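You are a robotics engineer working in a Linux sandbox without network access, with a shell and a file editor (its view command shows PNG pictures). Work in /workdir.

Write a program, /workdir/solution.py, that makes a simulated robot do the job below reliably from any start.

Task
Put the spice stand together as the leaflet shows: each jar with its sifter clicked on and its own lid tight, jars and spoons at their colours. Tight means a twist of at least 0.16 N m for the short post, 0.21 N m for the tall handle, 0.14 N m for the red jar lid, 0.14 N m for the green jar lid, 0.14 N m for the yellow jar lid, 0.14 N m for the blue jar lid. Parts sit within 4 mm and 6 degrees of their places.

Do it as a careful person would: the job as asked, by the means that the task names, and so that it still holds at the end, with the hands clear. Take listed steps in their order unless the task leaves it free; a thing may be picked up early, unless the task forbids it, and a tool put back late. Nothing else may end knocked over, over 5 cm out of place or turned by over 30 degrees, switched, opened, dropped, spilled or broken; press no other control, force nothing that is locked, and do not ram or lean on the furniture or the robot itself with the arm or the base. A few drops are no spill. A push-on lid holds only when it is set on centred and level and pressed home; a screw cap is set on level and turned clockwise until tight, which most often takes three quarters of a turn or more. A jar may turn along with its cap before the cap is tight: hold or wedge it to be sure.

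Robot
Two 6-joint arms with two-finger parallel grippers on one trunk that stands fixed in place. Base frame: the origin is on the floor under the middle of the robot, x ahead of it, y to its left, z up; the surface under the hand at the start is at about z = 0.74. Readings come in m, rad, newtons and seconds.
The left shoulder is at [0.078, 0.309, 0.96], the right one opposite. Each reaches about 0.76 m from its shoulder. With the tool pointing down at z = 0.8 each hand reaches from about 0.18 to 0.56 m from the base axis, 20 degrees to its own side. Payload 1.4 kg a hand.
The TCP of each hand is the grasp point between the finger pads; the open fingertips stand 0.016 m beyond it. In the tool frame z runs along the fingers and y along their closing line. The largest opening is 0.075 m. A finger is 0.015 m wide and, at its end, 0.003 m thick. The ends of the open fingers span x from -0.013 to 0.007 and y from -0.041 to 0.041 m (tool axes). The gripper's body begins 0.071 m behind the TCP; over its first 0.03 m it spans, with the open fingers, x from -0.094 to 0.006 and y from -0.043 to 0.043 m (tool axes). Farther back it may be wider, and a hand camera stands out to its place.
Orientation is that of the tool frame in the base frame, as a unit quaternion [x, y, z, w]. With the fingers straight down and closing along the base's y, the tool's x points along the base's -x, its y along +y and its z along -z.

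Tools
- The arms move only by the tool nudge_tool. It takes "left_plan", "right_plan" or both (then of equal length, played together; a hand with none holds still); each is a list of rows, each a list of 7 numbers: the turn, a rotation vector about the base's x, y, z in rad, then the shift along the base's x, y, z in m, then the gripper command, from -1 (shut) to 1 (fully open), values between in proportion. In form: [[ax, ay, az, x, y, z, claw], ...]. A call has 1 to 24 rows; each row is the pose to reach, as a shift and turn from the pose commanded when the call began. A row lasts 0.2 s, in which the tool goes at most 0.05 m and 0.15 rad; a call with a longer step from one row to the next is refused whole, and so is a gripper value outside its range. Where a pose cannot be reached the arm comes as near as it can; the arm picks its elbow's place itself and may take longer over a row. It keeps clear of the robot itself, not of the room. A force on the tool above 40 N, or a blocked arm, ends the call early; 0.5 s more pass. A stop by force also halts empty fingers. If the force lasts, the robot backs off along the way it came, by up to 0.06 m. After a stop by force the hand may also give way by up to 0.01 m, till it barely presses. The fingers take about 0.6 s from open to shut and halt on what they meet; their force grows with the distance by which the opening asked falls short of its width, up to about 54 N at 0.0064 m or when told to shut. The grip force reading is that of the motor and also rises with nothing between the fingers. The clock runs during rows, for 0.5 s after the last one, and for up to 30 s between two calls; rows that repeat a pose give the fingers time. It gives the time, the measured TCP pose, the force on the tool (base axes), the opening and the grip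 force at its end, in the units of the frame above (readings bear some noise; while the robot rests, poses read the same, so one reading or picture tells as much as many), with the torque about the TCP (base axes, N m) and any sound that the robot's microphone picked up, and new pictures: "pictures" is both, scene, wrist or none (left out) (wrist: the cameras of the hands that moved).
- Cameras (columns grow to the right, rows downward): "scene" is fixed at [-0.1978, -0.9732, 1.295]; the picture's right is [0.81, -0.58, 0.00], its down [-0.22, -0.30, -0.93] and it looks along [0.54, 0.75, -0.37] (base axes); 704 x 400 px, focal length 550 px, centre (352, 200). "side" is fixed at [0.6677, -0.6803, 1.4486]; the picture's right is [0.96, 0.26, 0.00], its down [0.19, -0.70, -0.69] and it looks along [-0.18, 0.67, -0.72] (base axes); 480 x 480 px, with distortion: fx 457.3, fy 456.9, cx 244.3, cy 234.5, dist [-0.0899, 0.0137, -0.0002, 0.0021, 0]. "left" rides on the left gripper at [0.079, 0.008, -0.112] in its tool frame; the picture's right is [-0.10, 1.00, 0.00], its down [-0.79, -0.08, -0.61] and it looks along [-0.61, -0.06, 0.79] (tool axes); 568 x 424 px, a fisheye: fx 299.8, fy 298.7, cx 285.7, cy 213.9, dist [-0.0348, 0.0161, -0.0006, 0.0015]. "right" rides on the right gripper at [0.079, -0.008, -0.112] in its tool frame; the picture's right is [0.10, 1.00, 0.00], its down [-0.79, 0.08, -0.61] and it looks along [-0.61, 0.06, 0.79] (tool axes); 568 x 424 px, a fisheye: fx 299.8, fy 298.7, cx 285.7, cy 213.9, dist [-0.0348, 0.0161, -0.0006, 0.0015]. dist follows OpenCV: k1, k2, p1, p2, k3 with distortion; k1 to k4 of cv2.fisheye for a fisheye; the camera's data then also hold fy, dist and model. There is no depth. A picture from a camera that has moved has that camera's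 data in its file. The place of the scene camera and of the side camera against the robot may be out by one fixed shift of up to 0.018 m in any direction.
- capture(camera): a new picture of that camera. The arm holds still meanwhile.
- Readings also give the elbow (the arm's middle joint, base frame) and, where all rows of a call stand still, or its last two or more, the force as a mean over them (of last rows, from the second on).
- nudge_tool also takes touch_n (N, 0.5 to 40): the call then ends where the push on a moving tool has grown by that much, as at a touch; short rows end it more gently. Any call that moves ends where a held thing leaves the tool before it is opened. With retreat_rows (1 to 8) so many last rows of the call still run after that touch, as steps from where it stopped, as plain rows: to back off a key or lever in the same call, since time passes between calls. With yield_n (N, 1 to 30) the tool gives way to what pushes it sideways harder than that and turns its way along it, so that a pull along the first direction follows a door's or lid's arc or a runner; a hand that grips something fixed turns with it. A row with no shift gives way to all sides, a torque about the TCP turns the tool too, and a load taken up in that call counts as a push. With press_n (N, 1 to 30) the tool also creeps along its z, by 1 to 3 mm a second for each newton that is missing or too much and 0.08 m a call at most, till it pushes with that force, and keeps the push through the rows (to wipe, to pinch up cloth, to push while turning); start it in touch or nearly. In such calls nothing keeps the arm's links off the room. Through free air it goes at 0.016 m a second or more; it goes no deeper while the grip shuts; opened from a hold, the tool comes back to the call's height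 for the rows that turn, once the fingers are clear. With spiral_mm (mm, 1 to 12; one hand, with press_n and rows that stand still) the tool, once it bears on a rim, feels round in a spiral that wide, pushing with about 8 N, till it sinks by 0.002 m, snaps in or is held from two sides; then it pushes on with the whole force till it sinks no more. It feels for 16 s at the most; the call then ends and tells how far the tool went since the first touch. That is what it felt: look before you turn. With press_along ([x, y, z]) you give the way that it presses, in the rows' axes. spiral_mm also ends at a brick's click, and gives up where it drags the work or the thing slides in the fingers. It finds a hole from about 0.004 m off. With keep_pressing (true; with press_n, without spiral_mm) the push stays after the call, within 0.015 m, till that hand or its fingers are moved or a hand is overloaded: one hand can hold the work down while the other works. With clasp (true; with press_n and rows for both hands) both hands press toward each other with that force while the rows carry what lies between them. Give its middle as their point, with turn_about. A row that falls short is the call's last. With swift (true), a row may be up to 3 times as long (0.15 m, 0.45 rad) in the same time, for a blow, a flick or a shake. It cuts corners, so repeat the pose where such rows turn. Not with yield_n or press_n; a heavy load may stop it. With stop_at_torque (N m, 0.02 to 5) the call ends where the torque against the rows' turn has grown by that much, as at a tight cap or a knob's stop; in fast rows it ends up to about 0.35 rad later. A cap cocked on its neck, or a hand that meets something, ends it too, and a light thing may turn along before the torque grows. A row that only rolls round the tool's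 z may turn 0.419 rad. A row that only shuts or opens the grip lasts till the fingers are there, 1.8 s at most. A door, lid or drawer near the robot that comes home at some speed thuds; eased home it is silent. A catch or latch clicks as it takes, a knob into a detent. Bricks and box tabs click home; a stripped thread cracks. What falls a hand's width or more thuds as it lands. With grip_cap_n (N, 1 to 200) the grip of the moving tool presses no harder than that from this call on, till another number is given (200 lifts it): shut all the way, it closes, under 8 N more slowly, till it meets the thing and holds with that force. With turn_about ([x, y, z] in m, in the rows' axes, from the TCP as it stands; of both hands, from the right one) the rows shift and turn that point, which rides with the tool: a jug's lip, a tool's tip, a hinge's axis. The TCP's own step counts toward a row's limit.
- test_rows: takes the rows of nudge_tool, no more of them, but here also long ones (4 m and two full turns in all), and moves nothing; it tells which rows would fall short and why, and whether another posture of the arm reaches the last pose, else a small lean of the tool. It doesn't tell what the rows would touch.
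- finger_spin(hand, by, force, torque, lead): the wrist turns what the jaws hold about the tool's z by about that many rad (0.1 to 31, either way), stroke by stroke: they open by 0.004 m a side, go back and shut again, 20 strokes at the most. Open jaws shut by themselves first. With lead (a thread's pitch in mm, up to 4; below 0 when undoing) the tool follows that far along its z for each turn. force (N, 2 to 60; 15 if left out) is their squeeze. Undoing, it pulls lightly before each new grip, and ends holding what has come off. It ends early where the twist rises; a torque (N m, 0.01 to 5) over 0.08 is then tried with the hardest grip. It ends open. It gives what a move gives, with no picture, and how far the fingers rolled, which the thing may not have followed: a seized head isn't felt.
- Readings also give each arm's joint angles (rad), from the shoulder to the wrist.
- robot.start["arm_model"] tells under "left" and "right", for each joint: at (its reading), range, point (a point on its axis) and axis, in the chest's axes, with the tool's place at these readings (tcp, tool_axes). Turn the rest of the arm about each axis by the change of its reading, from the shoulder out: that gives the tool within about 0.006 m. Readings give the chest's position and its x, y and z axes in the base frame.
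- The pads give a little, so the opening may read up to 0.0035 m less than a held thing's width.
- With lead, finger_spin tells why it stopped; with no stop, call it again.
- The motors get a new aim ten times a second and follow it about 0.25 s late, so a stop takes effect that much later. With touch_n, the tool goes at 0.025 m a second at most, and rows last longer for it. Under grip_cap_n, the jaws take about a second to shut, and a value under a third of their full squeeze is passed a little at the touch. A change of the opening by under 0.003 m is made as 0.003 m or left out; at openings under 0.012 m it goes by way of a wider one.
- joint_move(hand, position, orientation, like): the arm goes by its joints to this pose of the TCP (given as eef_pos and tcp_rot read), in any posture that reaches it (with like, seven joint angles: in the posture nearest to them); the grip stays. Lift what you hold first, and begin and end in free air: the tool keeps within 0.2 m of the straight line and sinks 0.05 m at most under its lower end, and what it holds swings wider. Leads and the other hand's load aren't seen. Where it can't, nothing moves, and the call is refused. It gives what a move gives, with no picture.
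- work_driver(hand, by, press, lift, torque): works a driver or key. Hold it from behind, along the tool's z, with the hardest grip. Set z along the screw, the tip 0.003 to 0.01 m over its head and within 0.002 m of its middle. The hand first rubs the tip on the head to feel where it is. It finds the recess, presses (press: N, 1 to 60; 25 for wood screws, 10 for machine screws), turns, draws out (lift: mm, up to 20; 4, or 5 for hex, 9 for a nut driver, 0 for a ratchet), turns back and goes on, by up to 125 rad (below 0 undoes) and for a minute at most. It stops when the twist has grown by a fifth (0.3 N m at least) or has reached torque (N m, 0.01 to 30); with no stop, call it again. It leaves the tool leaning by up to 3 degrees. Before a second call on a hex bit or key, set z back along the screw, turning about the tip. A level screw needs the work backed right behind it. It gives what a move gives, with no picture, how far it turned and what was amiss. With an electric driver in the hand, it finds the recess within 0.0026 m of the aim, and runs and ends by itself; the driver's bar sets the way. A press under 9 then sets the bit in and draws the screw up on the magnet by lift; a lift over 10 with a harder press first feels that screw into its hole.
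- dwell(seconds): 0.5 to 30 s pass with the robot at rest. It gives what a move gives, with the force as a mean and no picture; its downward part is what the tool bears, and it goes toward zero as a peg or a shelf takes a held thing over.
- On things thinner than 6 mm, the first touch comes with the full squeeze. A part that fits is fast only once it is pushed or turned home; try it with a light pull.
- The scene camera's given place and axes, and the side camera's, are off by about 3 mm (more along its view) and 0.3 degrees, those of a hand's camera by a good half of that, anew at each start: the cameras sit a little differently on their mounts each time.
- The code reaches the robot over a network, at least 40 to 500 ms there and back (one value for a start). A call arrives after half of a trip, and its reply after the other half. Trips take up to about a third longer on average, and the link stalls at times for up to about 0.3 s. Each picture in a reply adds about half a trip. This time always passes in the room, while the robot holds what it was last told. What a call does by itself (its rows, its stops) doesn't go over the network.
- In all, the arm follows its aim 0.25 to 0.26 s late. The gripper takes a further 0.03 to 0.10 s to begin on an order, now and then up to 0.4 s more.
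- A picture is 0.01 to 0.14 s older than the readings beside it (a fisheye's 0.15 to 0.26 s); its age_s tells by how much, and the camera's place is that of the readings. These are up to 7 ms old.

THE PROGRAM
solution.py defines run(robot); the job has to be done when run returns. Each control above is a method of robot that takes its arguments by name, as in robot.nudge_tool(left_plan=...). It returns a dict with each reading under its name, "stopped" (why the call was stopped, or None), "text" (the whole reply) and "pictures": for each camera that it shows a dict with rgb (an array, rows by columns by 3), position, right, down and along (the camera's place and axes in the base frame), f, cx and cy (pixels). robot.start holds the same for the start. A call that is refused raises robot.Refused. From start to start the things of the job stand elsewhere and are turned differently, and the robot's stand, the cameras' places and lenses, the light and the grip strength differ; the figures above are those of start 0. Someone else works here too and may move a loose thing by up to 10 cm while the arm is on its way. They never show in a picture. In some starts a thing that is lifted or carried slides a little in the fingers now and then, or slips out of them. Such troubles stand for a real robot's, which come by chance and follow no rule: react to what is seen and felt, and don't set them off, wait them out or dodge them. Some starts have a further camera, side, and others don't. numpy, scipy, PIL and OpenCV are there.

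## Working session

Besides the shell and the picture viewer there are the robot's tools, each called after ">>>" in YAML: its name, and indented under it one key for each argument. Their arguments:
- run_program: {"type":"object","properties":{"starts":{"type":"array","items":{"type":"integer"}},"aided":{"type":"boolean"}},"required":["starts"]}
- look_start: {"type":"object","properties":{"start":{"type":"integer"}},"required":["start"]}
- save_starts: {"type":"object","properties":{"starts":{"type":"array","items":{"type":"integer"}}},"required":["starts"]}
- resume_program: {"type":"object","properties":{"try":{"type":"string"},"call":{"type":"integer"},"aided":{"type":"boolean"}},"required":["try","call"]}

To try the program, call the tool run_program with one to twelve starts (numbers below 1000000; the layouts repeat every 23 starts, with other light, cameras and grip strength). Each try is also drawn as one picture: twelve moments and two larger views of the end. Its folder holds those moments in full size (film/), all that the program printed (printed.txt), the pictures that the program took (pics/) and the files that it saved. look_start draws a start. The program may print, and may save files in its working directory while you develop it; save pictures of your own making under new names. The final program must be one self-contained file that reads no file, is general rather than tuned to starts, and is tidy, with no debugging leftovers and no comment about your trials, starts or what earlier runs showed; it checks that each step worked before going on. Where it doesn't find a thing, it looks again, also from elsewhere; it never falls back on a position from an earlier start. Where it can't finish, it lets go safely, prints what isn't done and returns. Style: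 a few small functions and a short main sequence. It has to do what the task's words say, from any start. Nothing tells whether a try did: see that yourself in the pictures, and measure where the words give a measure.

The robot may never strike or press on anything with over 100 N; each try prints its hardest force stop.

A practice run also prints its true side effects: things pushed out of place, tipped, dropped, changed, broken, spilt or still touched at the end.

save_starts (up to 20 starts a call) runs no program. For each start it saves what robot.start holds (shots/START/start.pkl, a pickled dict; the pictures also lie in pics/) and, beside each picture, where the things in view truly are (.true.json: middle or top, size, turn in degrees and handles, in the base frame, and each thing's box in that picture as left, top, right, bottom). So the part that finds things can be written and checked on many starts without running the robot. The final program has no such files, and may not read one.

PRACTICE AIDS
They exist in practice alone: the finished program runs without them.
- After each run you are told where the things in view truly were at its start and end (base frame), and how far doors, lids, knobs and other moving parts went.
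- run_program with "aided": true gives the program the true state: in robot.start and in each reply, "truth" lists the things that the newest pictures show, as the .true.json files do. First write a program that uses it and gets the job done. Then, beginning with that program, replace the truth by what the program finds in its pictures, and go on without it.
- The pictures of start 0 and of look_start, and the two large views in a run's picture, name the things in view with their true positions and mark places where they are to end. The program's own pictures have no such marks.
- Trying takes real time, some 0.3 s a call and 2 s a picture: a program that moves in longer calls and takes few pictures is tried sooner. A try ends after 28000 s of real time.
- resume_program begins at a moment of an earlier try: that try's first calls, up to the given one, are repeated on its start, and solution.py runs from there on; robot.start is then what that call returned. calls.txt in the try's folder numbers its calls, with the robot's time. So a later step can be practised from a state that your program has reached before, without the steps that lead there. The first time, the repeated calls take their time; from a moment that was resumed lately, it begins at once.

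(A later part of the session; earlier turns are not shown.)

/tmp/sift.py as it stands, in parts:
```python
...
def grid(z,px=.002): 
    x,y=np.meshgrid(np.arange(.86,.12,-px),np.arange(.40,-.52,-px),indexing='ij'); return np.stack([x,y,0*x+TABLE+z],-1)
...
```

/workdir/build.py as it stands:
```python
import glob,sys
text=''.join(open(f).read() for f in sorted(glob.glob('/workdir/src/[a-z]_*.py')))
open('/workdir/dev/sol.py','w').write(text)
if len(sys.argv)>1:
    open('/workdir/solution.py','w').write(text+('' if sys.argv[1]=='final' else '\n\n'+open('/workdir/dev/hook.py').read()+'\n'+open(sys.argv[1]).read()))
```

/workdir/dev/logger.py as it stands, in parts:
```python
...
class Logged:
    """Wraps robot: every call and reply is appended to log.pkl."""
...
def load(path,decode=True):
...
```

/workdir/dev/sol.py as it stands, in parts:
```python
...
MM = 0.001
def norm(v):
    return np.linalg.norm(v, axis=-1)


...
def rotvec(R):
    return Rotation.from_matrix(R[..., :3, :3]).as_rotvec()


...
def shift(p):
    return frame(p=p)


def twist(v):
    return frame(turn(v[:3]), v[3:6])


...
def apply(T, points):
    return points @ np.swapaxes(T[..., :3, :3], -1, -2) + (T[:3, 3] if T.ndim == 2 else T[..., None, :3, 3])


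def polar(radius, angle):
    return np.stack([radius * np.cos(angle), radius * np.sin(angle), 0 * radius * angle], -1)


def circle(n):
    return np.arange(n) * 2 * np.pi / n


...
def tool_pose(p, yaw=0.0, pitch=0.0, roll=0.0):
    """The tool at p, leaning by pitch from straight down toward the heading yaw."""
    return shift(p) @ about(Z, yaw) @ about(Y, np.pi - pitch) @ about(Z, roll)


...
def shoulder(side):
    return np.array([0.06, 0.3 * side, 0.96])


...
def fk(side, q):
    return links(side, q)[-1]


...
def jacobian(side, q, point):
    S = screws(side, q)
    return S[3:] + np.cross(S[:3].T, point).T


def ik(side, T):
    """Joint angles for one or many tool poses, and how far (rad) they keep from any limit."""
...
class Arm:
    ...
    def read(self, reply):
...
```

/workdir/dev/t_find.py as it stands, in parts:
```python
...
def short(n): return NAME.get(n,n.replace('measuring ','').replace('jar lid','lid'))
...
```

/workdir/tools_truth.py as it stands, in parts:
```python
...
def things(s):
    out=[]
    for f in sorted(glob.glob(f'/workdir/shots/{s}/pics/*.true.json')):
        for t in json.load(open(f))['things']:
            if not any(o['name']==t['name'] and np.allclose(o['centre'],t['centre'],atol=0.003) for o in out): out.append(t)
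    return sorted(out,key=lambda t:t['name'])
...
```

```bash
cd /workdir && cat dev/exp.py dev/logger.py dev/t_find.py dev/t_cache.py dev/t_wood2.py tools_truth.py solution.py; ls runs; ls start0/pics
```

```text
import sys; sys.path.insert(0,'/workdir/dev')
from core import *
from logger import Logged
np.set_printoptions(precision=1,suppress=True,linewidth=190)
def fine_joints(r,h):
    q=read_joints(r,h); J=jacobian(h,q)[:3]; e=np.array(r[h+'_eef_pos'])-fk(h,q)[:3,3]
    return q+J.T@np.linalg.solve(J@J.T+0.15**2*np.eye(3),e)
class X:
    def __init__(s,robot): s.robot=Logged(robot); s.cmd={}; s.r=robot.start; s.grip={'left':1,'right':1}
    def jm(s,h,T):
        assert ik(h,T)[1]>0.02,(h,ik(h,T))
        s.r=s.robot.joint_move(hand=h,position=T[:3,3].tolist(),orientation=Rot.from_matrix(T[:3,:3]).as_quat().tolist()); s.cmd[h]=T; return s.r
    def rows(s,h,Ts,grip=None,pic='none',**kw):
        if grip is not None: s.grip[h]=grip
        C=s.cmd[h]; rows=[[*map(float,rotvec(T[:3,:3]@C[:3,:3].T)),*map(float,T[:3,3]-C[:3,3]),float(s.grip[h])] for T in Ts]
        s.r=s.robot.nudge_tool(**{h+'_plan':rows},pictures=pic,**kw); s.cmd[h]=Ts[-1]
        if s.r['stopped'] or 'press_n' in kw: s.cmd[h]=read_pose(s.r,h)
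        return s.r
    def line(s,h,T,grip=None,hold=0,step=0.04,**kw):
        C=s.cmd[h]; w=rotvec(T[:3,:3]@C[:3,:3].T); d=T[:3,3]-C[:3,3]
        n=int(max(np.linalg.norm(w)/0.14,np.linalg.norm(d)/step))+1
        return s.rows(h,[frame(turn(w*f)@C[:3,:3],C[:3,3]+d*f) for f in [min(1,(i+1)/n) for i in range(n+hold)]],grip,**kw)
    def q(s,h): return fine_joints(s.r,h)
    def brief(s,h,tag=''):
        r=s.r; print(tag,'t',r['time_s'],'stop',r['stopped'],'p',r[h+'_eef_pos'],'F',r[h+'_force'],'M',r[h+'_moment'],'gap',r[h+'_finger_gap'],r[h+'_grasp_force'],[l for l in r['text'].split('\n') if not l.startswith(('left_','right_','chest','time_s')) and 'joints allow' not in l])
import pickle, cv2, numpy as np
class Logged:
    """Wraps robot: every call and reply is appended to log.pkl."""
    def __init__(s, robot):
        s._r=robot; s.Refused=robot.Refused; s.start=robot.start; s._f=open('log.pkl','wb'); s._n=0; s._put('start',{},robot.start)
    def _put(s,name,kw,r):
        r=dict(r)
        if r.get('pictures'):
            r['pictures']={c:{**p,'rgb':cv2.imencode('.png',p['rgb'])[1]} for c,p in r['pictures'].items()}
        pickle.dump((name,kw,r),s._f); s._f.flush()
    def note(s,tag,**kw): pickle.dump((tag,kw,{}),s._f); s._f.flush()
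    def __getattr__(s,name):
        def call(**kw):
            r=getattr(s._r,name)(**kw); s._put(name,kw,r); s._n+=1; return r
        return call
def load(path,decode=True):
    out=[]
    with open(path,'rb') as f:
        while True:
            try: n,kw,r=pickle.load(f)
            except (EOFError,pickle.UnpicklingError): break
            if decode:
                for p in (r.get('pictures') or {}).values(): p['rgb']=cv2.imdecode(p['rgb'],1)
            out.append((n,kw,r))
    return out
import sys,time; sys.path[:0]=['/workdir/dev','/workdir']
from sol import *
from logger import load
from tools_truth import things
cv2.setNumThreads(1)
NAME={'spice stand base':'base','holder plate':'plate','paprika spice jar':'red jar','sage spice jar':'green jar','mustard spice jar':'yellow jar','allspice spice jar':'blue jar','short post':'post','tall handle':'handle','white sifter':'sifter'}
def short(n): return NAME.get(n,n.replace('measuring ','').replace('jar lid','lid'))
def views_of(path):
    arms=[Arm(None,h) for h in ('left','right')]; sc=Scene(arms); V=[]
    for n,k,r in load(path):
        if 'left_eef_pos' in r:
            for a in arms: a.read(r)
        if n!='start':
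            for a in arms:
                if a.hand in (r.get('pictures') or {}): V.append(View(a,r['pictures'][a.hand]))
    return sc,V
def draw(sc,v,zoom=2,sup={}):
    im=cv2.resize(v.rgb[...,::-1],None,fx=zoom,fy=zoom,interpolation=cv2.INTER_CUBIC)
    for p in sc.known:
        o=Outline(v,p,p.pose,sc.rods(but=p))
        if not len(o): continue
        off,f=o.edges()
        for u,g in zip(o.pixels,f&(abs(off)<1.3)): cv2.circle(im,tuple(((u+.5)*zoom*8-4).astype(int).tolist()),8,(255,255,0) if g else (255,0,255),-1,shift=3)
        if p in sup: cv2.putText(im,'%.2f'%sup[p],tuple((o.pixels.mean(0)*zoom).astype(int).tolist()),0,.4,(0,0,0),1)
    return im
def errs(sc,th):
    out={}
    for t in th:
        ps=[p for p in sc.known if p.name==short(t['name'])]
        if ps: p=min(ps,key=lambda p:norm(p.middle-t['centre'])); out[p]=(p.middle-t['centre'])*1000
    return out
if __name__=='__main__':
  for st in map(int,sys.argv[1:]):
    t0=time.time(); sc,V=views_of(f'/workdir/runs/009_start{st}/log.pkl'); sc.calibrate(V); t1=time.time(); ev={}
    def go(parts):
        for p in parts:
            e=sc.find(p,V); alt=[f[0] for f in sc.found if norm(f[1][:3,3]-p.pose[:3,3])>.02]; ev[p]=(e,max(alt+[0]))
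        return [sc.absorb(v) for v in V]
    go(sc.all[:14]); t2=time.time(); S=go(sc.all[14:]); E=errs(sc,things(st))
    print(st,'t %.1f %.1f %.1f'%(t1-t0,t2-t1,time.time()-t2),' '.join('%s %.2f/%.2f s%.2f%s'%(p.name[0]+p.kind[:3],*ev[p],np.median([s[p] for s in S if p in s] or [0]),'' if p not in E else ' OFF%.0f'%norm(E[p]) if norm(E[p])>9 else '') for p in sc.all),'| err',np.median([norm(e) for e in E.values()]).round(1))
    cv2.imwrite(f'/workdir/pics/f{st}.png',np.vstack([np.hstack([draw(sc,V[i],1.7,S[i])[:400] for i in r]) for r in ((1,3),(4,5),(8,14))]))
from t_find import *
import pickle
for st in map(int,sys.argv[1:]):
    sc,V=views_of(f'/workdir/runs/009_start{st}/log.pkl'); sc.calibrate(V)
    for parts in (sc.all[:14],sc.spoons):
        for p in parts:
            if sc.find(p,V)<(.34 if p.kind in('sifter','spoon') else .2): p.parent=None
        if len(parts)>4:
            for v in V: sc.absorb(v)
    E=errs(sc,things(st)); ps=[p for p in E if p.kind in('base','lid','jar','sifter')]; A=np.array([p.middle for p in ps]); B=A-np.array([E[p] for p in ps])/1000
    a,b=A[:,0]+1j*A[:,1],B[:,0]+1j*B[:,1]; k=np.polyfit(b,a,1)
    print(st,'mean',(A-B).mean(0).round(4)*1000,'scale %.4f rot %.2f'%(abs(k[0]),np.degrees(np.angle(k[0]))),'res mm %.1f'%(np.std(a-np.polyval(k,b))*1000),'table',(sc.table.pose[2,3]).round(4),*[np.degrees(a.error[:6]).round(1) for a in sc.arms])
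    tr={t['name']:t for t in things(st)}; truth={}
    for n in ('short post','tall handle'):
        c=np.polyval(k,complex(*tr[n]['centre'][:2])); truth[n.split()[1]]=(np.array([c.real,c.imag]),tr[n]['yaw']+90*('handle' in n))
    for v in V: v.shades=v.edges=None
    pickle.dump((sc,V,truth),open(f'/tmp/sc{st}.pkl','wb'))
from t_wood import *
for st in map(int,sys.argv[1:]):
    sc,V,truth=cached(st); t0=time.time(); out=[]
    for p in (sc.handle,sc.post):
        e=sc.find(p,V); c,yaw=truth[p.kind]; a=p.pose[:3,2]
        alt=max([f[0] for f in sc.found if norm(f[1][:3,3]-p.pose[:3,3])>.02]+[0])
        out.append('%s %.2f/%.2f err %.1f mm %.1f deg'%(p.kind,e,alt,norm(p.middle[:2]-c)*1000,(np.degrees(np.arctan2(a[1],a[0]))-yaw+90)%180-90))
    print(st,*out,'t %.1f'%(time.time()-t0),sep=' | ')
import json,glob,pickle,numpy as np
def things(s):
    out=[]
    for f in sorted(glob.glob(f'/workdir/shots/{s}/pics/*.true.json')):
        for t in json.load(open(f))['things']:
            if not any(o['name']==t['name'] and np.allclose(o['centre'],t['centre'],atol=0.003) for o in out): out.append(t)
    return sorted(out,key=lambda t:t['name'])
def start(s): return pickle.load(open(f'/workdir/shots/{s}/start.pkl','rb'))
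import sys; sys.path.insert(0,'/workdir/dev')
from exp import *
SURVEY=[(0.28,0.20,1.00,0,0,0),(0.38,0.29,1.02,0,0.35,0.5),(0.48,0.22,1.00,0,0.55,-0.4),(0.48,0.08,0.99,0,0.5,0.3),
        (0.37,0.03,0.98,-0.5,0.35,-0.3),(0.27,0.06,0.99,0,0.05,0.9),(0.38,0.16,0.97,1.0,0.35,0.0),(0.38,0.16,0.97,-0.8,0.3,-0.6)]
def pose(h,x,y,z,yaw,pitch,roll):
    s=SIDE[h]; return tool_pose([x,s*y,z],s*(np.arctan2(y-.3,x-.06)+yaw),pitch,s*roll)
def glide(x,h,T,**kw):
    a,b=ik(h,x.cmd[h])[0],ik(h,T)[0]
    for n in range(2,25):
        Ts=[fk(h,a+(b-a)*k/n) for k in range(n+1)]
        if all(np.linalg.norm(A[:3,3]-B[:3,3])<.045 and np.linalg.norm(rotvec(A[:3,:3]@B[:3,:3].T))<.14 for A,B in zip(Ts,Ts[1:])): break
    return x.rows(h,Ts[1:]+[T],**kw)
def run(robot):
    x=X(robot)
    for h in SIDE: x.jm(h,pose(h,.24,.34,1.0,0,0,0))
    for h in ('right','left'):
        for p in SURVEY:
            r=glide(x,h,pose(h,*p),pic='wrist')
            if r['stopped'] or np.linalg.norm(np.array(r[h+'_eef_pos'])-x.cmd[h][:3,3])>.02: x.brief(h,p)
        glide(x,h,pose(h,.24,.34,1.0,0,0,0))
003_start7
004_start0
005_start0
006_start0
006_start23
006_start46
007_start0
008_start0
009_start0
009_start11
009_start12
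009_start14
009_start16
009_start2
009_start20
009_start21
009_start22
009_start3
009_start4
009_start5
000_left.json
000_left.png
000_right.json
000_right.png
000_scene.json
000_scene.png
000_side.json
000_side.png
```

View /workdir/start0/pics/000_side.png

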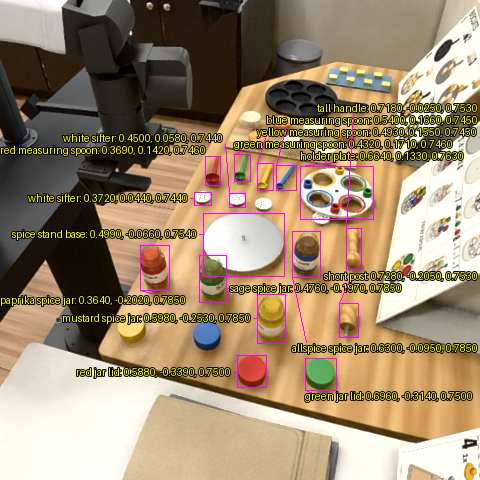

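View /workdir/start0/pics/000_scene.png

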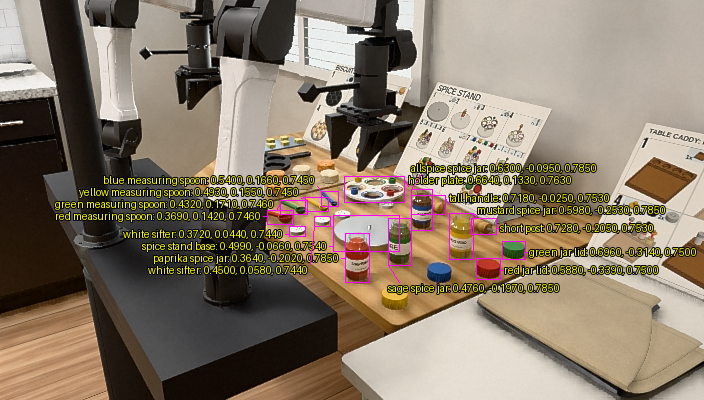

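```bash
cd /workdir && cat > dev/t_map.py <<'EOF'
import sys; sys.path[:0]=['/workdir/dev','/workdir']
from sol import *
from tools_truth import things
from t_find import short
COL={'red':(0,0,220),'green':(0,160,0),'yellow':(0,200,230),'blue':(220,80,0)}
tiles=[]
for s in range(23):
    im=np.full((330,400,3),255,np.uint8); P=lambda p:(int((0.5-p[1])*400),int((0.95-p[0])*400))
    for sd in (1,-1):
        for r in (.5,.67): cv2.circle(im,P(shoulder(sd)),int(r*400),(200,200,200),1)
    line=[]
    for t in things(s):
        n=short(t['name']); c=np.array(t['centre']); col=COL.get(n.split()[0],(60,60,60)); k=n.split()[-1]
        if k in('post','handle','spoon'):
            yaw=np.radians(t['yaw']+90*(k!='post')); d=polar({'post':.03,'handle':.048,'spoon':.05}[k],yaw)
            cv2.line(im,P(c-d),P(c+d),col,{'post':10,'handle':6,'spoon':4}[k])
            if k!='spoon':
                sd=min((1,-1),key=lambda sd:norm((c-shoulder(sd))[:2])); v=c-shoulder(sd)
                line.append('%s %s r%.3f a%4.0f'%(k,'LR'[sd<0],norm(v[:2]),(np.degrees(yaw-np.arctan2(v[1],v[0]))+90)%180-90))
        else: cv2.circle(im,P(c),int({'base':.082,'plate':.082,'jar':.023,'lid':.023,'sifter':.0185}[k]*400),col,-1 if k=='jar' else 1)
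        if k in('base','plate'): line.append('%s L%.3f R%.3f'%(k,*[norm((c-shoulder(sd))[:2]) for sd in(1,-1)]))
    print(s,' | '.join(line)); cv2.putText(im,str(s),(5,20),0,.7,(0,0,0),2); tiles.append(im[20-20:300])
tiles.append(tiles[0]*0+255)
cv2.imwrite('pics/map.png',np.vstack([np.hstack(tiles[i:i+4]) for i in range(0,24,4)]))
EOF
python3 build.py && python3 dev/t_map.py
```

```text
0 plate L0.627 R0.743 | post R r0.675 a  82 | base L0.572 R0.497 | handle R r0.713 a  80
1 plate L0.616 R0.725 | post R r0.610 a -53 | base L0.610 R0.518 | handle R r0.402 a  41
2 plate L0.544 R0.671 | post R r0.723 a  67 | base L0.585 R0.498 | handle R r0.667 a  12
3 plate L0.633 R0.780 | post R r0.646 a -26 | base L0.508 R0.489 | handle L r0.673 a  15
4 plate L0.352 R0.632 | post L r0.727 a -88 | base L0.490 R0.513 | handle L r0.560 a -83
5 plate L0.358 R0.649 | post L r0.539 a -33 | base L0.495 R0.490 | handle R r0.387 a  67
6 plate L0.646 R0.778 | post R r0.613 a  15 | base L0.531 R0.511 | handle R r0.689 a -14
7 plate L0.536 R0.745 | post R r0.599 a -40 | base L0.501 R0.504 | handle R r0.392 a  38
8 plate L0.572 R0.690 | post R r0.643 a  75 | base L0.545 R0.455 | handle R r0.672 a  -4
9 plate L0.580 R0.702 | post R r0.606 a  24 | base L0.560 R0.468 | handle R r0.608 a  15
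10 plate L0.631 R0.779 | post R r0.675 a  15 | base L0.551 R0.523 | handle R r0.634 a  45
11 plate L0.318 R0.631 | post L r0.615 a -24 | base L0.494 R0.593 | handle R r0.451 a -37
12 plate L0.358 R0.649 | post L r0.498 a -81 | base L0.507 R0.517 | handle L r0.561 a  88
13 plate L0.615 R0.763 | post R r0.682 a  -6 | base L0.586 R0.547 | handle R r0.377 a -82
14 plate L0.654 R0.780 | post R r0.716 a  -4 | base L0.566 R0.526 | handle L r0.421 a -58
15 plate L0.609 R0.804 | post R r0.449 a  61 | base L0.560 R0.567 | handle R r0.717 a  54
16 plate L0.415 R0.656 | post L r0.530 a  53 | base L0.407 R0.431 | handle R r0.524 a -27
17 plate L0.578 R0.680 | post R r0.592 a  60 | base L0.512 R0.385 | handle R r0.593 a -86
18 plate L0.570 R0.685 | post R r0.649 a  80 | base L0.556 R0.462 | handle R r0.337 a  58
19 plate L0.356 R0.641 | post L r0.629 a  23 | base L0.497 R0.480 | handle L r0.541 a  69
20 plate L0.617 R0.772 | post R r0.746 a -41 | base L0.522 R0.485 | handle L r0.639 a  20
21 plate L0.518 R0.694 | post L r0.426 a -63 | base L0.546 R0.523 | handle R r0.643 a  -0
22 plate L0.488 R0.603 | post L r0.311 a -36 | base L0.505 R0.376 | handle R r0.494 a  75
```

View /workdir/pics/map.png

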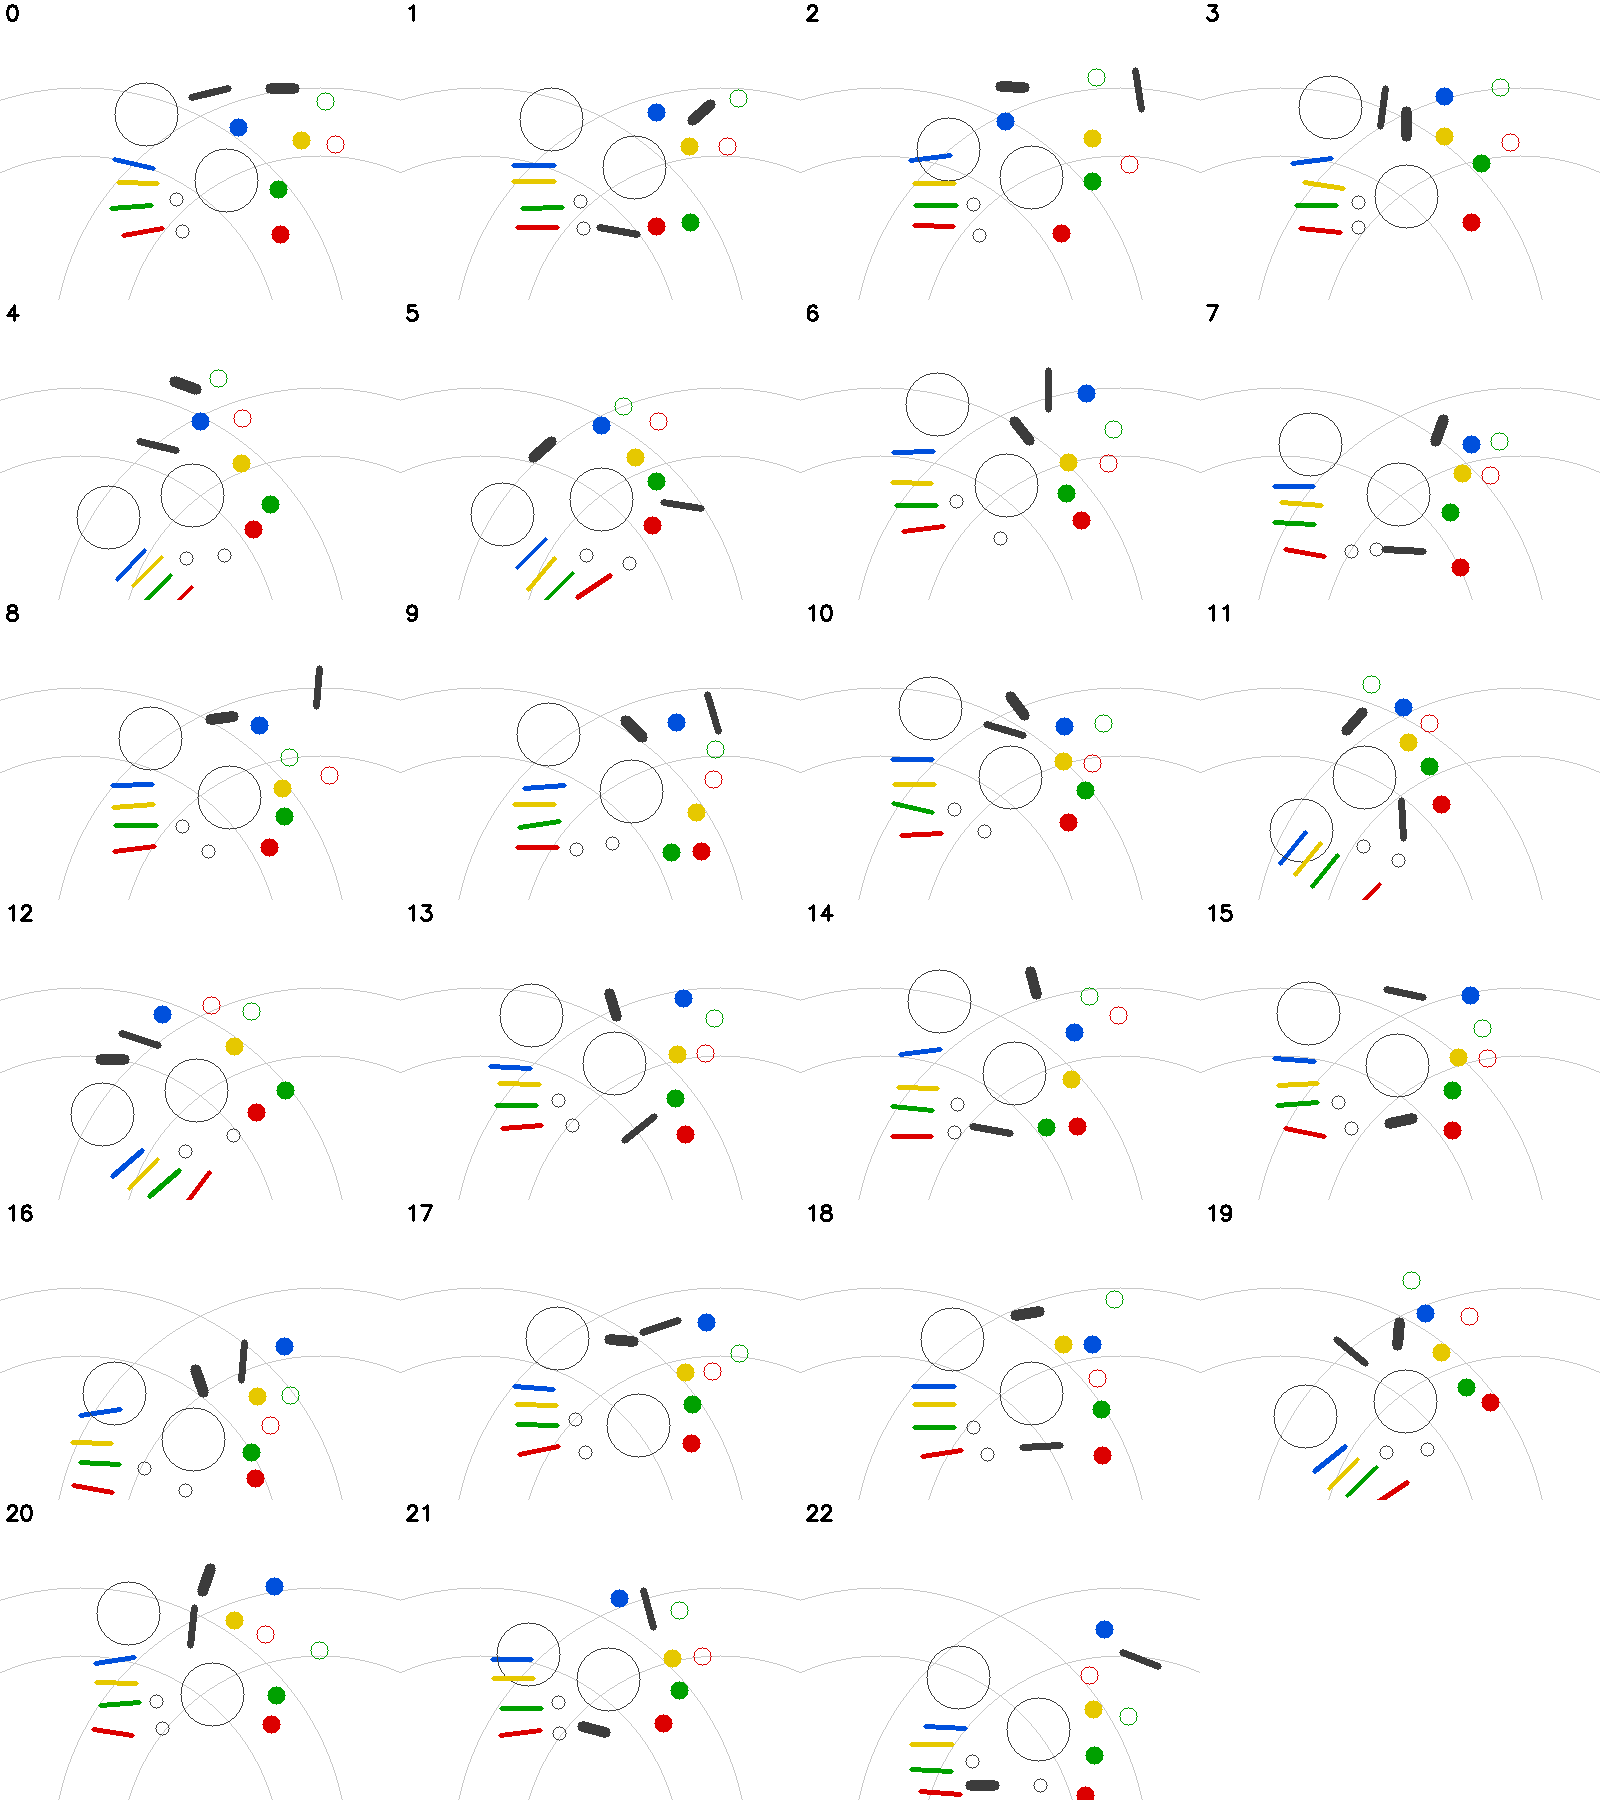

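```bash
cd /workdir
cat > solution.py <<'EOF'
import sys; sys.path.insert(0,'/workdir/dev')
from sol import *
from logger import Logged
import pickle
DRAG=np.array([4,14,10,9,8,6])*1e-3
def run(robot):
    R=Logged(robot); a=Arm(R,'right'); rng=np.random.default_rng(1); data=[]
    S={'aim':None,'grip':1}
    def jm(T):
        r=R.joint_move(hand='right',position=T[:3,3].tolist(),orientation=Rotation.from_matrix(T[:3,:3]).as_quat().tolist()); a.read(r); S['aim']=T
    def send(qs,tag,want=None):
        Ts=fk(-1,np.array(qs)); C=S['aim']
        rows=np.c_[rotvec(Ts[:,:3,:3]@C[:3,:3].T),Ts[:,:3,3]-C[:3,3],np.full(len(Ts),S['grip'])]
        q0=a.q; r=R.nudge_tool(right_plan=rows.tolist(),pictures='none'); a.read(r); S['aim']=Ts[-1]
        data.append(dict(tag=tag,q0=q0,cmd=qs[-1],q=a.q,want=want,F=r['right_force'],M=r['right_moment'],stop=r['stopped'],n=len(qs),rot=r['right_tcp_rot'],pos=r['right_eef_pos']))
        if r['stopped']: print(tag,r['text'][:300])
    def go(q,tag,n=1,rest=1):
        s=np.clip((q-a.q)/.001,-1,1); send([a.q+(q-a.q)*min(1,(k+1)/n)+DRAG*s for k in range(n+rest)],tag,q)
    for P in (tool_pose([.36,-.15,.93],.45,0,0),tool_pose([.55,-.15,.95],.3,.5,.6),tool_pose([.45,-.25,.97],.5,1.1,0)):
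        jm(P)
        for size,n in ((1,1),(3,1),(10,2),(25,3)):
            for k in range(12):
                T=shift(rng.normal(size=3)*size*MM*[1,1,.5])@P@twist(np.r_[rng.normal(size=3)*size*.003,0,0,0])
                go(ik(-1,T)[0],f'size{size}',n+2*(k==0))
            jm(P)
        for k in range(10): go(ik(-1,shift(-3*MM*k*Z)@P)[0],'down')
        for k in range(10):
            T=shift(rng.normal(size=3)*4*MM)@P; q=ik(-1,T)[0]
            send([q+DRAG*f for f in (1.6,1.6,-1.3,-1.3,1.0,1.0,-.7,-.7,.4,.4,-.2,0)],'dither',q)
    pickle.dump(data,open('data.pkl','wb'))
    S['grip']=-1
    for P in (tool_pose([.38,-.08,.80],.6,0,0),tool_pose([.38,-.08,.80],.6,.5,1.2),tool_pose([.38,-.08,.80],.6,-.3,-1.2)):
        jm(shift(.14*Z)@P); send([ik(-1,shift(.14*Z)@P)[0]]*3,'shut')
        for k in range(1,5): go(ik(-1,shift((.14-.04*k)*Z)@P)[0],'air',3)
        for k in range(1,9): go(ik(-1,shift((-.02-.004*k)*Z)@P)[0],'near',1)
        q=a.q; J=jacobian(-1,q,apply(fk(-1,q),16*MM*Z))
        for F in [(0,0,-f) for f in (3,6,10,15,20,25)]+[(4,0,-22),(0,4,-22),(-4,0,-22),(0,-4,-22),(0,0,-20),(0,0,-10),(0,0,-3)]:
            send([q+J.T@F/np.array([80,80,80,10,10,10])]*3,'press',np.array(F))
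        for k in range(1,8): send([ik(-1,shift((-.04+.025*k)*Z)@P)[0]],'up')
    pickle.dump(data,open('data.pkl','wb'))
EOF
```

```text
(no output)
```

>>> run_program:
  starts: [0,23]

```text
start 0: the program crashed; ended at 368 s after 242 calls; force stops 0; side effects: none; picture: runs/010_start0/film.png
truly, at the start (base frame, m): spice stand base middle [0.499, -0.066, 0.754], turned -89.0 degrees; holder plate middle [0.664, 0.133, 0.763], turned -87.0 degrees; paprika spice jar middle [0.364, -0.202, 0.785], turned 170.0 degrees; red measuring spoon middle [0.369, 0.142, 0.746], turned -170.0 degrees; sage spice jar middle [0.476, -0.197, 0.785], turned -96.0 degrees; green measuring spoon middle [0.432, 0.171, 0.746], turned -176.0 degrees; mustard spice jar middle [0.598, -0.253, 0.785], turned -66.0 degrees; yellow measuring spoon middle [0.493, 0.155, 0.745], turned 179.0 degrees; allspice spice jar middle [0.63, -0.095, 0.785], turned -21.0 degrees; blue measuring spoon middle [0.54, 0.166, 0.745], turned 168.0 degrees; short post middle [0.728, -0.205, 0.753], turned -90.0 degrees; tall handle middle [0.718, -0.025, 0.753], turned 13.0 degrees; white sifter middle [0.372, 0.044, 0.744], turned -84.0 degrees; red jar lid middle [0.588, -0.339, 0.75], turned -97.0 degrees; white sifter middle [0.45, 0.058, 0.744], turned 82.0 degrees; green jar lid middle [0.696, -0.314, 0.75], turned -90.0 degrees
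truly, at the end (base frame, m): spice stand base middle [0.499, -0.066, 0.754], turned -89.0 degrees; holder plate middle [0.664, 0.133, 0.763], turned -87.0 degrees; paprika spice jar middle [0.364, -0.202, 0.785], turned 170.0 degrees; red measuring spoon middle [0.369, 0.142, 0.746], turned -170.0 degrees; sage spice jar middle [0.476, -0.197, 0.785], turned -96.0 degrees; green measuring spoon middle [0.432, 0.171, 0.746], turned -176.0 degrees; mustard spice jar middle [0.598, -0.253, 0.785], turned -66.0 degrees; yellow measuring spoon middle [0.493, 0.155, 0.745], turned 179.0 degrees; allspice spice jar middle [0.63, -0.095, 0.785], turned -21.0 degrees; blue measuring spoon middle [0.54, 0.166, 0.745], turned 168.0 degrees; short post middle [0.728, -0.205, 0.753], turned -90.0 degrees; tall handle middle [0.718, -0.025, 0.753], turned 13.0 degrees; white sifter middle [0.372, 0.044, 0.744], turned -84.0 degrees; red jar lid middle [0.588, -0.339, 0.75], turned -97.0 degrees; white sifter middle [0.45, 0.058, 0.744], turned 82.0 degrees; green jar lid middle [0.696, -0.314, 0.75], turned -90.0 degrees
Traceback (most recent call last):
  File "solution.py", line 38, in run
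    send([q+J.T@F/np.array([80,80,80,10,10,10])]*3,'press',np.array(F))
    ~~~~^^^^^^^^^^^^^^^^^^^^^^^^^^^^^^^^^^^^^^^^^^^^^^^^^^^^^^^^^^^^^^^
  File "solution.py", line 14, in send
    q0=a.q; r=R.nudge_tool(right_plan=rows.tolist(),pictures='none'); a.read(r); S['aim']=Ts[-1]
              ~~~~~~~~~~~~^^^^^^^^^^^^^^^^^^^^^^^^^^^^^^^^^^^^^^^^^^
  File "/workdir/dev/logger.py", line 14, in call
    r=getattr(s._r,name)(**kw); s._put(name,kw,r); s._n+=1; return r
Refused: row 1 steps farther than a row can; nothing moved

start 23: the program crashed; ended at 320 s after 242 calls; force stops 0; side effects: none; picture: runs/010_start23/film.png
truly, at the start (base frame, m): spice stand base middle [0.499, -0.066, 0.754], turned -89.0 degrees; holder plate middle [0.664, 0.133, 0.763], turned -87.0 degrees; paprika spice jar middle [0.364, -0.202, 0.785], turned 170.0 degrees; red measuring spoon middle [0.369, 0.142, 0.746], turned -170.0 degrees; sage spice jar middle [0.476, -0.197, 0.785], turned -96.0 degrees; green measuring spoon middle [0.432, 0.171, 0.746], turned -176.0 degrees; mustard spice jar middle [0.598, -0.253, 0.785], turned -66.0 degrees; yellow measuring spoon middle [0.493, 0.155, 0.745], turned 179.0 degrees; allspice spice jar middle [0.63, -0.095, 0.785], turned -21.0 degrees; blue measuring spoon middle [0.54, 0.166, 0.745], turned 168.0 degrees; short post middle [0.728, -0.205, 0.753], turned -90.0 degrees; tall handle middle [0.718, -0.025, 0.753], turned 13.0 degrees; white sifter middle [0.372, 0.044, 0.744], turned -84.0 degrees; red jar lid middle [0.588, -0.339, 0.75], turned -97.0 degrees; white sifter middle [0.45, 0.058, 0.744], turned 82.0 degrees; green jar lid middle [0.696, -0.314, 0.75], turned -90.0 degrees
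truly, at the end (base frame, m): spice stand base middle [0.499, -0.066, 0.754], turned -89.0 degrees; holder plate middle [0.664, 0.133, 0.763], turned -87.0 degrees; paprika spice jar middle [0.364, -0.202, 0.785], turned 170.0 degrees; red measuring spoon middle [0.369, 0.142, 0.746], turned -170.0 degrees; sage spice jar middle [0.476, -0.197, 0.785], turned -96.0 degrees; green measuring spoon middle [0.432, 0.171, 0.746], turned -176.0 degrees; mustard spice jar middle [0.598, -0.253, 0.785], turned -66.0 degrees; yellow measuring spoon middle [0.493, 0.155, 0.745], turned 179.0 degrees; allspice spice jar middle [0.63, -0.095, 0.785], turned -21.0 degrees; blue measuring spoon middle [0.54, 0.166, 0.745], turned 168.0 degrees; short post middle [0.728, -0.205, 0.753], turned -90.0 degrees; tall handle middle [0.718, -0.025, 0.753], turned 13.0 degrees; white sifter middle [0.372, 0.044, 0.744], turned -84.0 degrees; red jar lid middle [0.588, -0.339, 0.75], turned -97.0 degrees; white sifter middle [0.45, 0.058, 0.744], turned 82.0 degrees; green jar lid middle [0.696, -0.314, 0.75], turned -90.0 degrees
Traceback (most recent call last):
  File "solution.py", line 38, in run
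    send([q+J.T@F/np.array([80,80,80,10,10,10])]*3,'press',np.array(F))
    ~~~~^^^^^^^^^^^^^^^^^^^^^^^^^^^^^^^^^^^^^^^^^^^^^^^^^^^^^^^^^^^^^^^
  File "solution.py", line 14, in send
    q0=a.q; r=R.nudge_tool(right_plan=rows.tolist(),pictures='none'); a.read(r); S['aim']=Ts[-1]
              ~~~~~~~~~~~~^^^^^^^^^^^^^^^^^^^^^^^^^^^^^^^^^^^^^^^^^^
  File "/workdir/dev/logger.py", line 14, in call
    r=getattr(s._r,name)(**kw); s._put(name,kw,r); s._n+=1; return r
Refused: row 1 steps farther than a row can; nothing moved
```

```bash
cd /workdir && cat > dev/t_servo.py <<'EOF'
import sys; sys.path.insert(0,'/workdir/dev')
from sol import *
import pickle
np.set_printoptions(precision=1,suppress=True,linewidth=170)
for st in (0,23):
    D=pickle.load(open(f'/workdir/runs/010_start{st}/data.pkl','rb'))
    for b in range(3):
        B=D[68*b:68*b+68]; print('start',st,'pose',b)
        for tag in ('size1','size3','size10','size25','down','dither'):
            d=[x for x in B if x['tag']==tag][1:]
            e=np.array([fk(-1,x['q'])[:3,3]-fk(-1,x['want'])[:3,3] for x in d])*1e3; eq=np.array([x['q']-x['want'] for x in d])*1e3
            print('  ',tag.ljust(7),'mean',e.mean(0),'sd',e.std(0),' q mean',eq.mean(0),'sd',eq.std(0))
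import matplotlib; matplotlib.use('Agg'); import matplotlib.pyplot as plt
f,ax=plt.subplots(2,3,figsize=(15,8))
D=pickle.load(open(f'/workdir/runs/010_start0/data.pkl','rb'))
for j in range(6):
    for b in range(3):
        d=[x for x in D[68*b:68*b+58]]
        ax.flat[j].plot([np.arcsinh((x['q']-x['q0'])[j]*1e3) for x in d],[(x['cmd']-x['q'])[j]*1e3 for x in d],'.')
    ax.flat[j].grid()
plt.tight_layout(); plt.savefig('/workdir/pics/servo.png',dpi=80)
EOF
python3 dev/t_servo.py
```

```text
start 0 pose 0
   size1   mean [-0.4 -0.  -0.8] sd [0.9 0.4 0.7]  q mean [0.7 2.2 0.8 0.4 0.6 0.2] sd [1.9 3.2 3.9 2.8 1.4 2.4]
   size3   mean [-1.  -0.1 -1.5] sd [0.6 0.7 1. ]  q mean [ 1.1  2.2  3.8 -0.9  0.2  0.5] sd [2.  4.5 3.8 3.3 1.6 1.9]
   size10  mean [-0.5 -0.6 -0.9] sd [0.7 0.7 0.5]  q mean [-0.9  1.   2.9 -0.5 -0.6 -1.6] sd [1.3 3.4 3.7 3.4 2.7 2.4]
   size25  mean [-0.8 -0.4 -0.9] sd [0.4 0.6 0.5]  q mean [ 0.  -0.5  4.7 -1.8 -0.4 -0.8] sd [1.7 2.1 2.7 3.4 2.8 2.8]
   down    mean [-0.6 -0.2 -0.6] sd [0.6 0.5 0.9]  q mean [0.7 1.7 0.6 1.5 0.7 0.9] sd [1.7 2.  4.1 3.6 1.3 1. ]
   dither  mean [-0.3 -0.3 -1. ] sd [0.3 0.7 0.5]  q mean [-0.2  3.   0.6  0.6  0.4 -0.6] sd [1.6 1.9 1.8 2.6 1.4 1.1]
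start 0 pose 1
   size1   mean [-0.8 -0.3 -1.7] sd [0.4 0.7 1.6]  q mean [-0.2  0.6  4.4 -0.6 -0.1 -1.4] sd [1.3 1.6 3.8 3.4 2.1 1.8]
   size3   mean [-0.4 -0.2 -0.9] sd [1.1 0.9 2.5]  q mean [ 0.1  0.2  2.6 -0.3  1.1  0.4] sd [2.1 5.3 5.1 2.9 2.2 2.1]
   size10  mean [-0.7 -0.2 -2.1] sd [0.8 0.7 1.8]  q mean [ 0.1  2.6  2.1  0.8  0.7 -0.1] sd [1.5 3.9 4.1 4.1 2.  1.5]
   size25  mean [-0.5 -0.2 -1.3] sd [0.7 0.6 1.2]  q mean [ 0.2  2.6 -0.6  2.7  1.6  0.3] sd [1.7 4.5 6.8 5.9 2.9 2.5]
   down    mean [-0.5  0.3 -0.1] sd [0.7 0.3 1. ]  q mean [ 0.8  0.7 -1.5  3.3  0.2 -0. ] sd [0.6 0.9 4.2 4.1 2.  1.5]
   dither  mean [-0.7 -0.2 -3. ] sd [0.7 0.9 1.6]  q mean [0.4 4.2 2.6 0.2 1.3 0.1] sd [1.9 3.  2.4 2.4 2.3 1.4]
start 0 pose 2
   size1   mean [-0.4 -0.  -1.2] sd [0.5 0.8 1.7]  q mean [-0.   1.2  2.4 -1.3  0.2 -0.6] sd [1.9 3.2 3.  5.2 2.5 2.8]
   size3   mean [-0.8  0.5 -1.6] sd [1.  0.7 2.4]  q mean [ 1.7  0.7  3.7 -1.1  1.9  0.9] sd [2.8 5.  3.7 2.7 3.4 1.5]
   size10  mean [-0.6  0.1 -1.4] sd [0.7 0.3 2. ]  q mean [0.6 1.1 1.7 1.5 1.1 0.6] sd [1.2 3.6 2.9 5.  3.  3.3]
   size25  mean [-0.3 -0.4 -0.2] sd [0.6 0.6 1.9]  q mean [-1.6 -0.9 -0.2  3.1 -1.5 -2. ] sd [1.9 4.6 3.  5.4 2.8 1.8]
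   down    mean [-0.7  0.  -2.3] sd [0.3 0.7 0.7]  q mean [0.1 3.8 1.3 2.3 0.3 0. ] sd [1.8 2.5 2.4 3.1 2.9 1.9]
   dither  mean [-0.8  0.2 -2.1] sd [0.6 0.7 0.4]  q mean [ 1.   2.1  3.1  0.3  1.4 -0.5] sd [2.  2.3 2.3 1.5 1.5 1.8]
start 23 pose 0
   size1   mean [-0.1  0.1 -0.5] sd [0.5 0.6 1. ]  q mean [ 0.   2.9 -1.6  1.6 -0.6  0.9] sd [1.6 3.  3.8 4.2 1.5 1.5]
   size3   mean [-0.4 -0.5 -1.3] sd [0.6 0.8 1. ]  q mean [-0.3  0.   5.4 -3.7  0.5 -1.5] sd [1.8 3.3 3.1 2.4 1.6 2.1]
   size10  mean [-0.7 -0.2 -0.4] sd [1.  0.4 0.8]  q mean [ 0.5  0.5  1.4  1.3  0.2 -0. ] sd [2.3 2.2 4.7 3.  4.8 2.9]
   size25  mean [-0.5 -0.3 -0.6] sd [0.4 0.7 0.7]  q mean [-0.3  1.6  0.7  1.4 -0.2  0.9] sd [2.3 2.6 3.8 4.  3.2 1.9]
   down    mean [-1.  -0.3 -1.1] sd [0.8 0.4 1. ]  q mean [ 1.   0.6  4.4 -0.9  1.2  1. ] sd [1.4 1.  3.8 3.3 1.3 1. ]
   dither  mean [-0.5  0.2 -0.7] sd [0.8 0.6 0.6]  q mean [ 0.8  2.   0.4  0.8 -0.5  0.7] sd [1.7 2.3 3.9 2.  1.3 2.2]
start 23 pose 1
   size1   mean [-0.9  0.1 -1.3] sd [0.9 0.8 2. ]  q mean [ 0.6 -0.1  4.2 -0.4 -0.2 -0.6] sd [1.5 2.7 7.9 5.  2.5 1.6]
   size3   mean [-0.3  0.2 -2.2] sd [1.1 0.7 2. ]  q mean [ 0.9  1.2  6.2 -5.   1.2  0.7] sd [1.8 5.2 5.5 3.6 1.9 1.2]
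   size10  mean [-0.9 -0.9 -2.1] sd [1.1 0.7 1.9]  q mean [-1.1  1.   4.9 -0.1  0.3 -0.7] sd [1.3 5.5 6.6 5.9 2.6 1.6]
   size25  mean [-0.5 -0.  -1.4] sd [1.1 0.8 1.4]  q mean [1.  2.1 1.2 0.9 2.4 0.2] sd [1.6 4.7 9.  6.1 3.  2.8]
   down    mean [-0.6  0.2 -0.4] sd [0.6 0.7 1.4]  q mean [ 0.8  0.3 -0.   2.1  0.6 -0.7] sd [2.1 0.6 5.8 5.5 2.5 2.4]
   dither  mean [-0.8 -0.3 -1.9] sd [0.8 0.6 2.5]  q mean [ 0.2  1.6  3.1  0.4  1.1 -0.3] sd [1.4 5.3 7.4 4.2 1.8 2.1]
start 23 pose 2
   size1   mean [-0.6 -0.3 -2. ] sd [0.7 0.6 1.5]  q mean [-1.   2.4  3.5 -1.8 -0.3 -0.1] sd [1.5 3.  3.2 2.5 2.1 2.1]
   size3   mean [-0.6 -0.1 -1.3] sd [0.6 0.9 2.3]  q mean [ 0.   1.   1.9  1.2  0.4 -1. ] sd [2.4 4.5 3.  3.6 2.6 2.2]
   size10  mean [-0.4 -0.4 -1.3] sd [0.4 0.5 1.5]  q mean [-2.4  2.2  0.3  2.5 -3.8 -2.2] sd [2.3 4.4 3.7 5.9 3.7 1.8]
   size25  mean [-1.3 -0.3 -0.2] sd [0.4 0.6 1.6]  q mean [-1.1 -4.6  3.1  3.8 -0.5 -0.3] sd [2.3 4.3 4.7 8.1 3.  3.2]
   down    mean [-0.9  0.4 -2. ] sd [0.6 0.6 1.5]  q mean [ 1.   2.8  1.8  1.8  0.  -0.2] sd [2.2 2.2 3.5 4.  2.8 2. ]
   dither  mean [-0.5  0.1 -2. ] sd [0.8 0.6 1.1]  q mean [0.3 3.3 1.9 0.1 0.6 0.1] sd [1.9 2.3 3.7 2.9 2.4 1.3]Traceback (most recent call last):
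  File "/workdir/dev/t_servo.py", line 13, in <module>
    import matplotlib; matplotlib.use('Agg'); import matplotlib.pyplot as plt
    ^^^^^^^^^^^^^^^^^
ModuleNotFoundError: No module named 'matplotlib'
```

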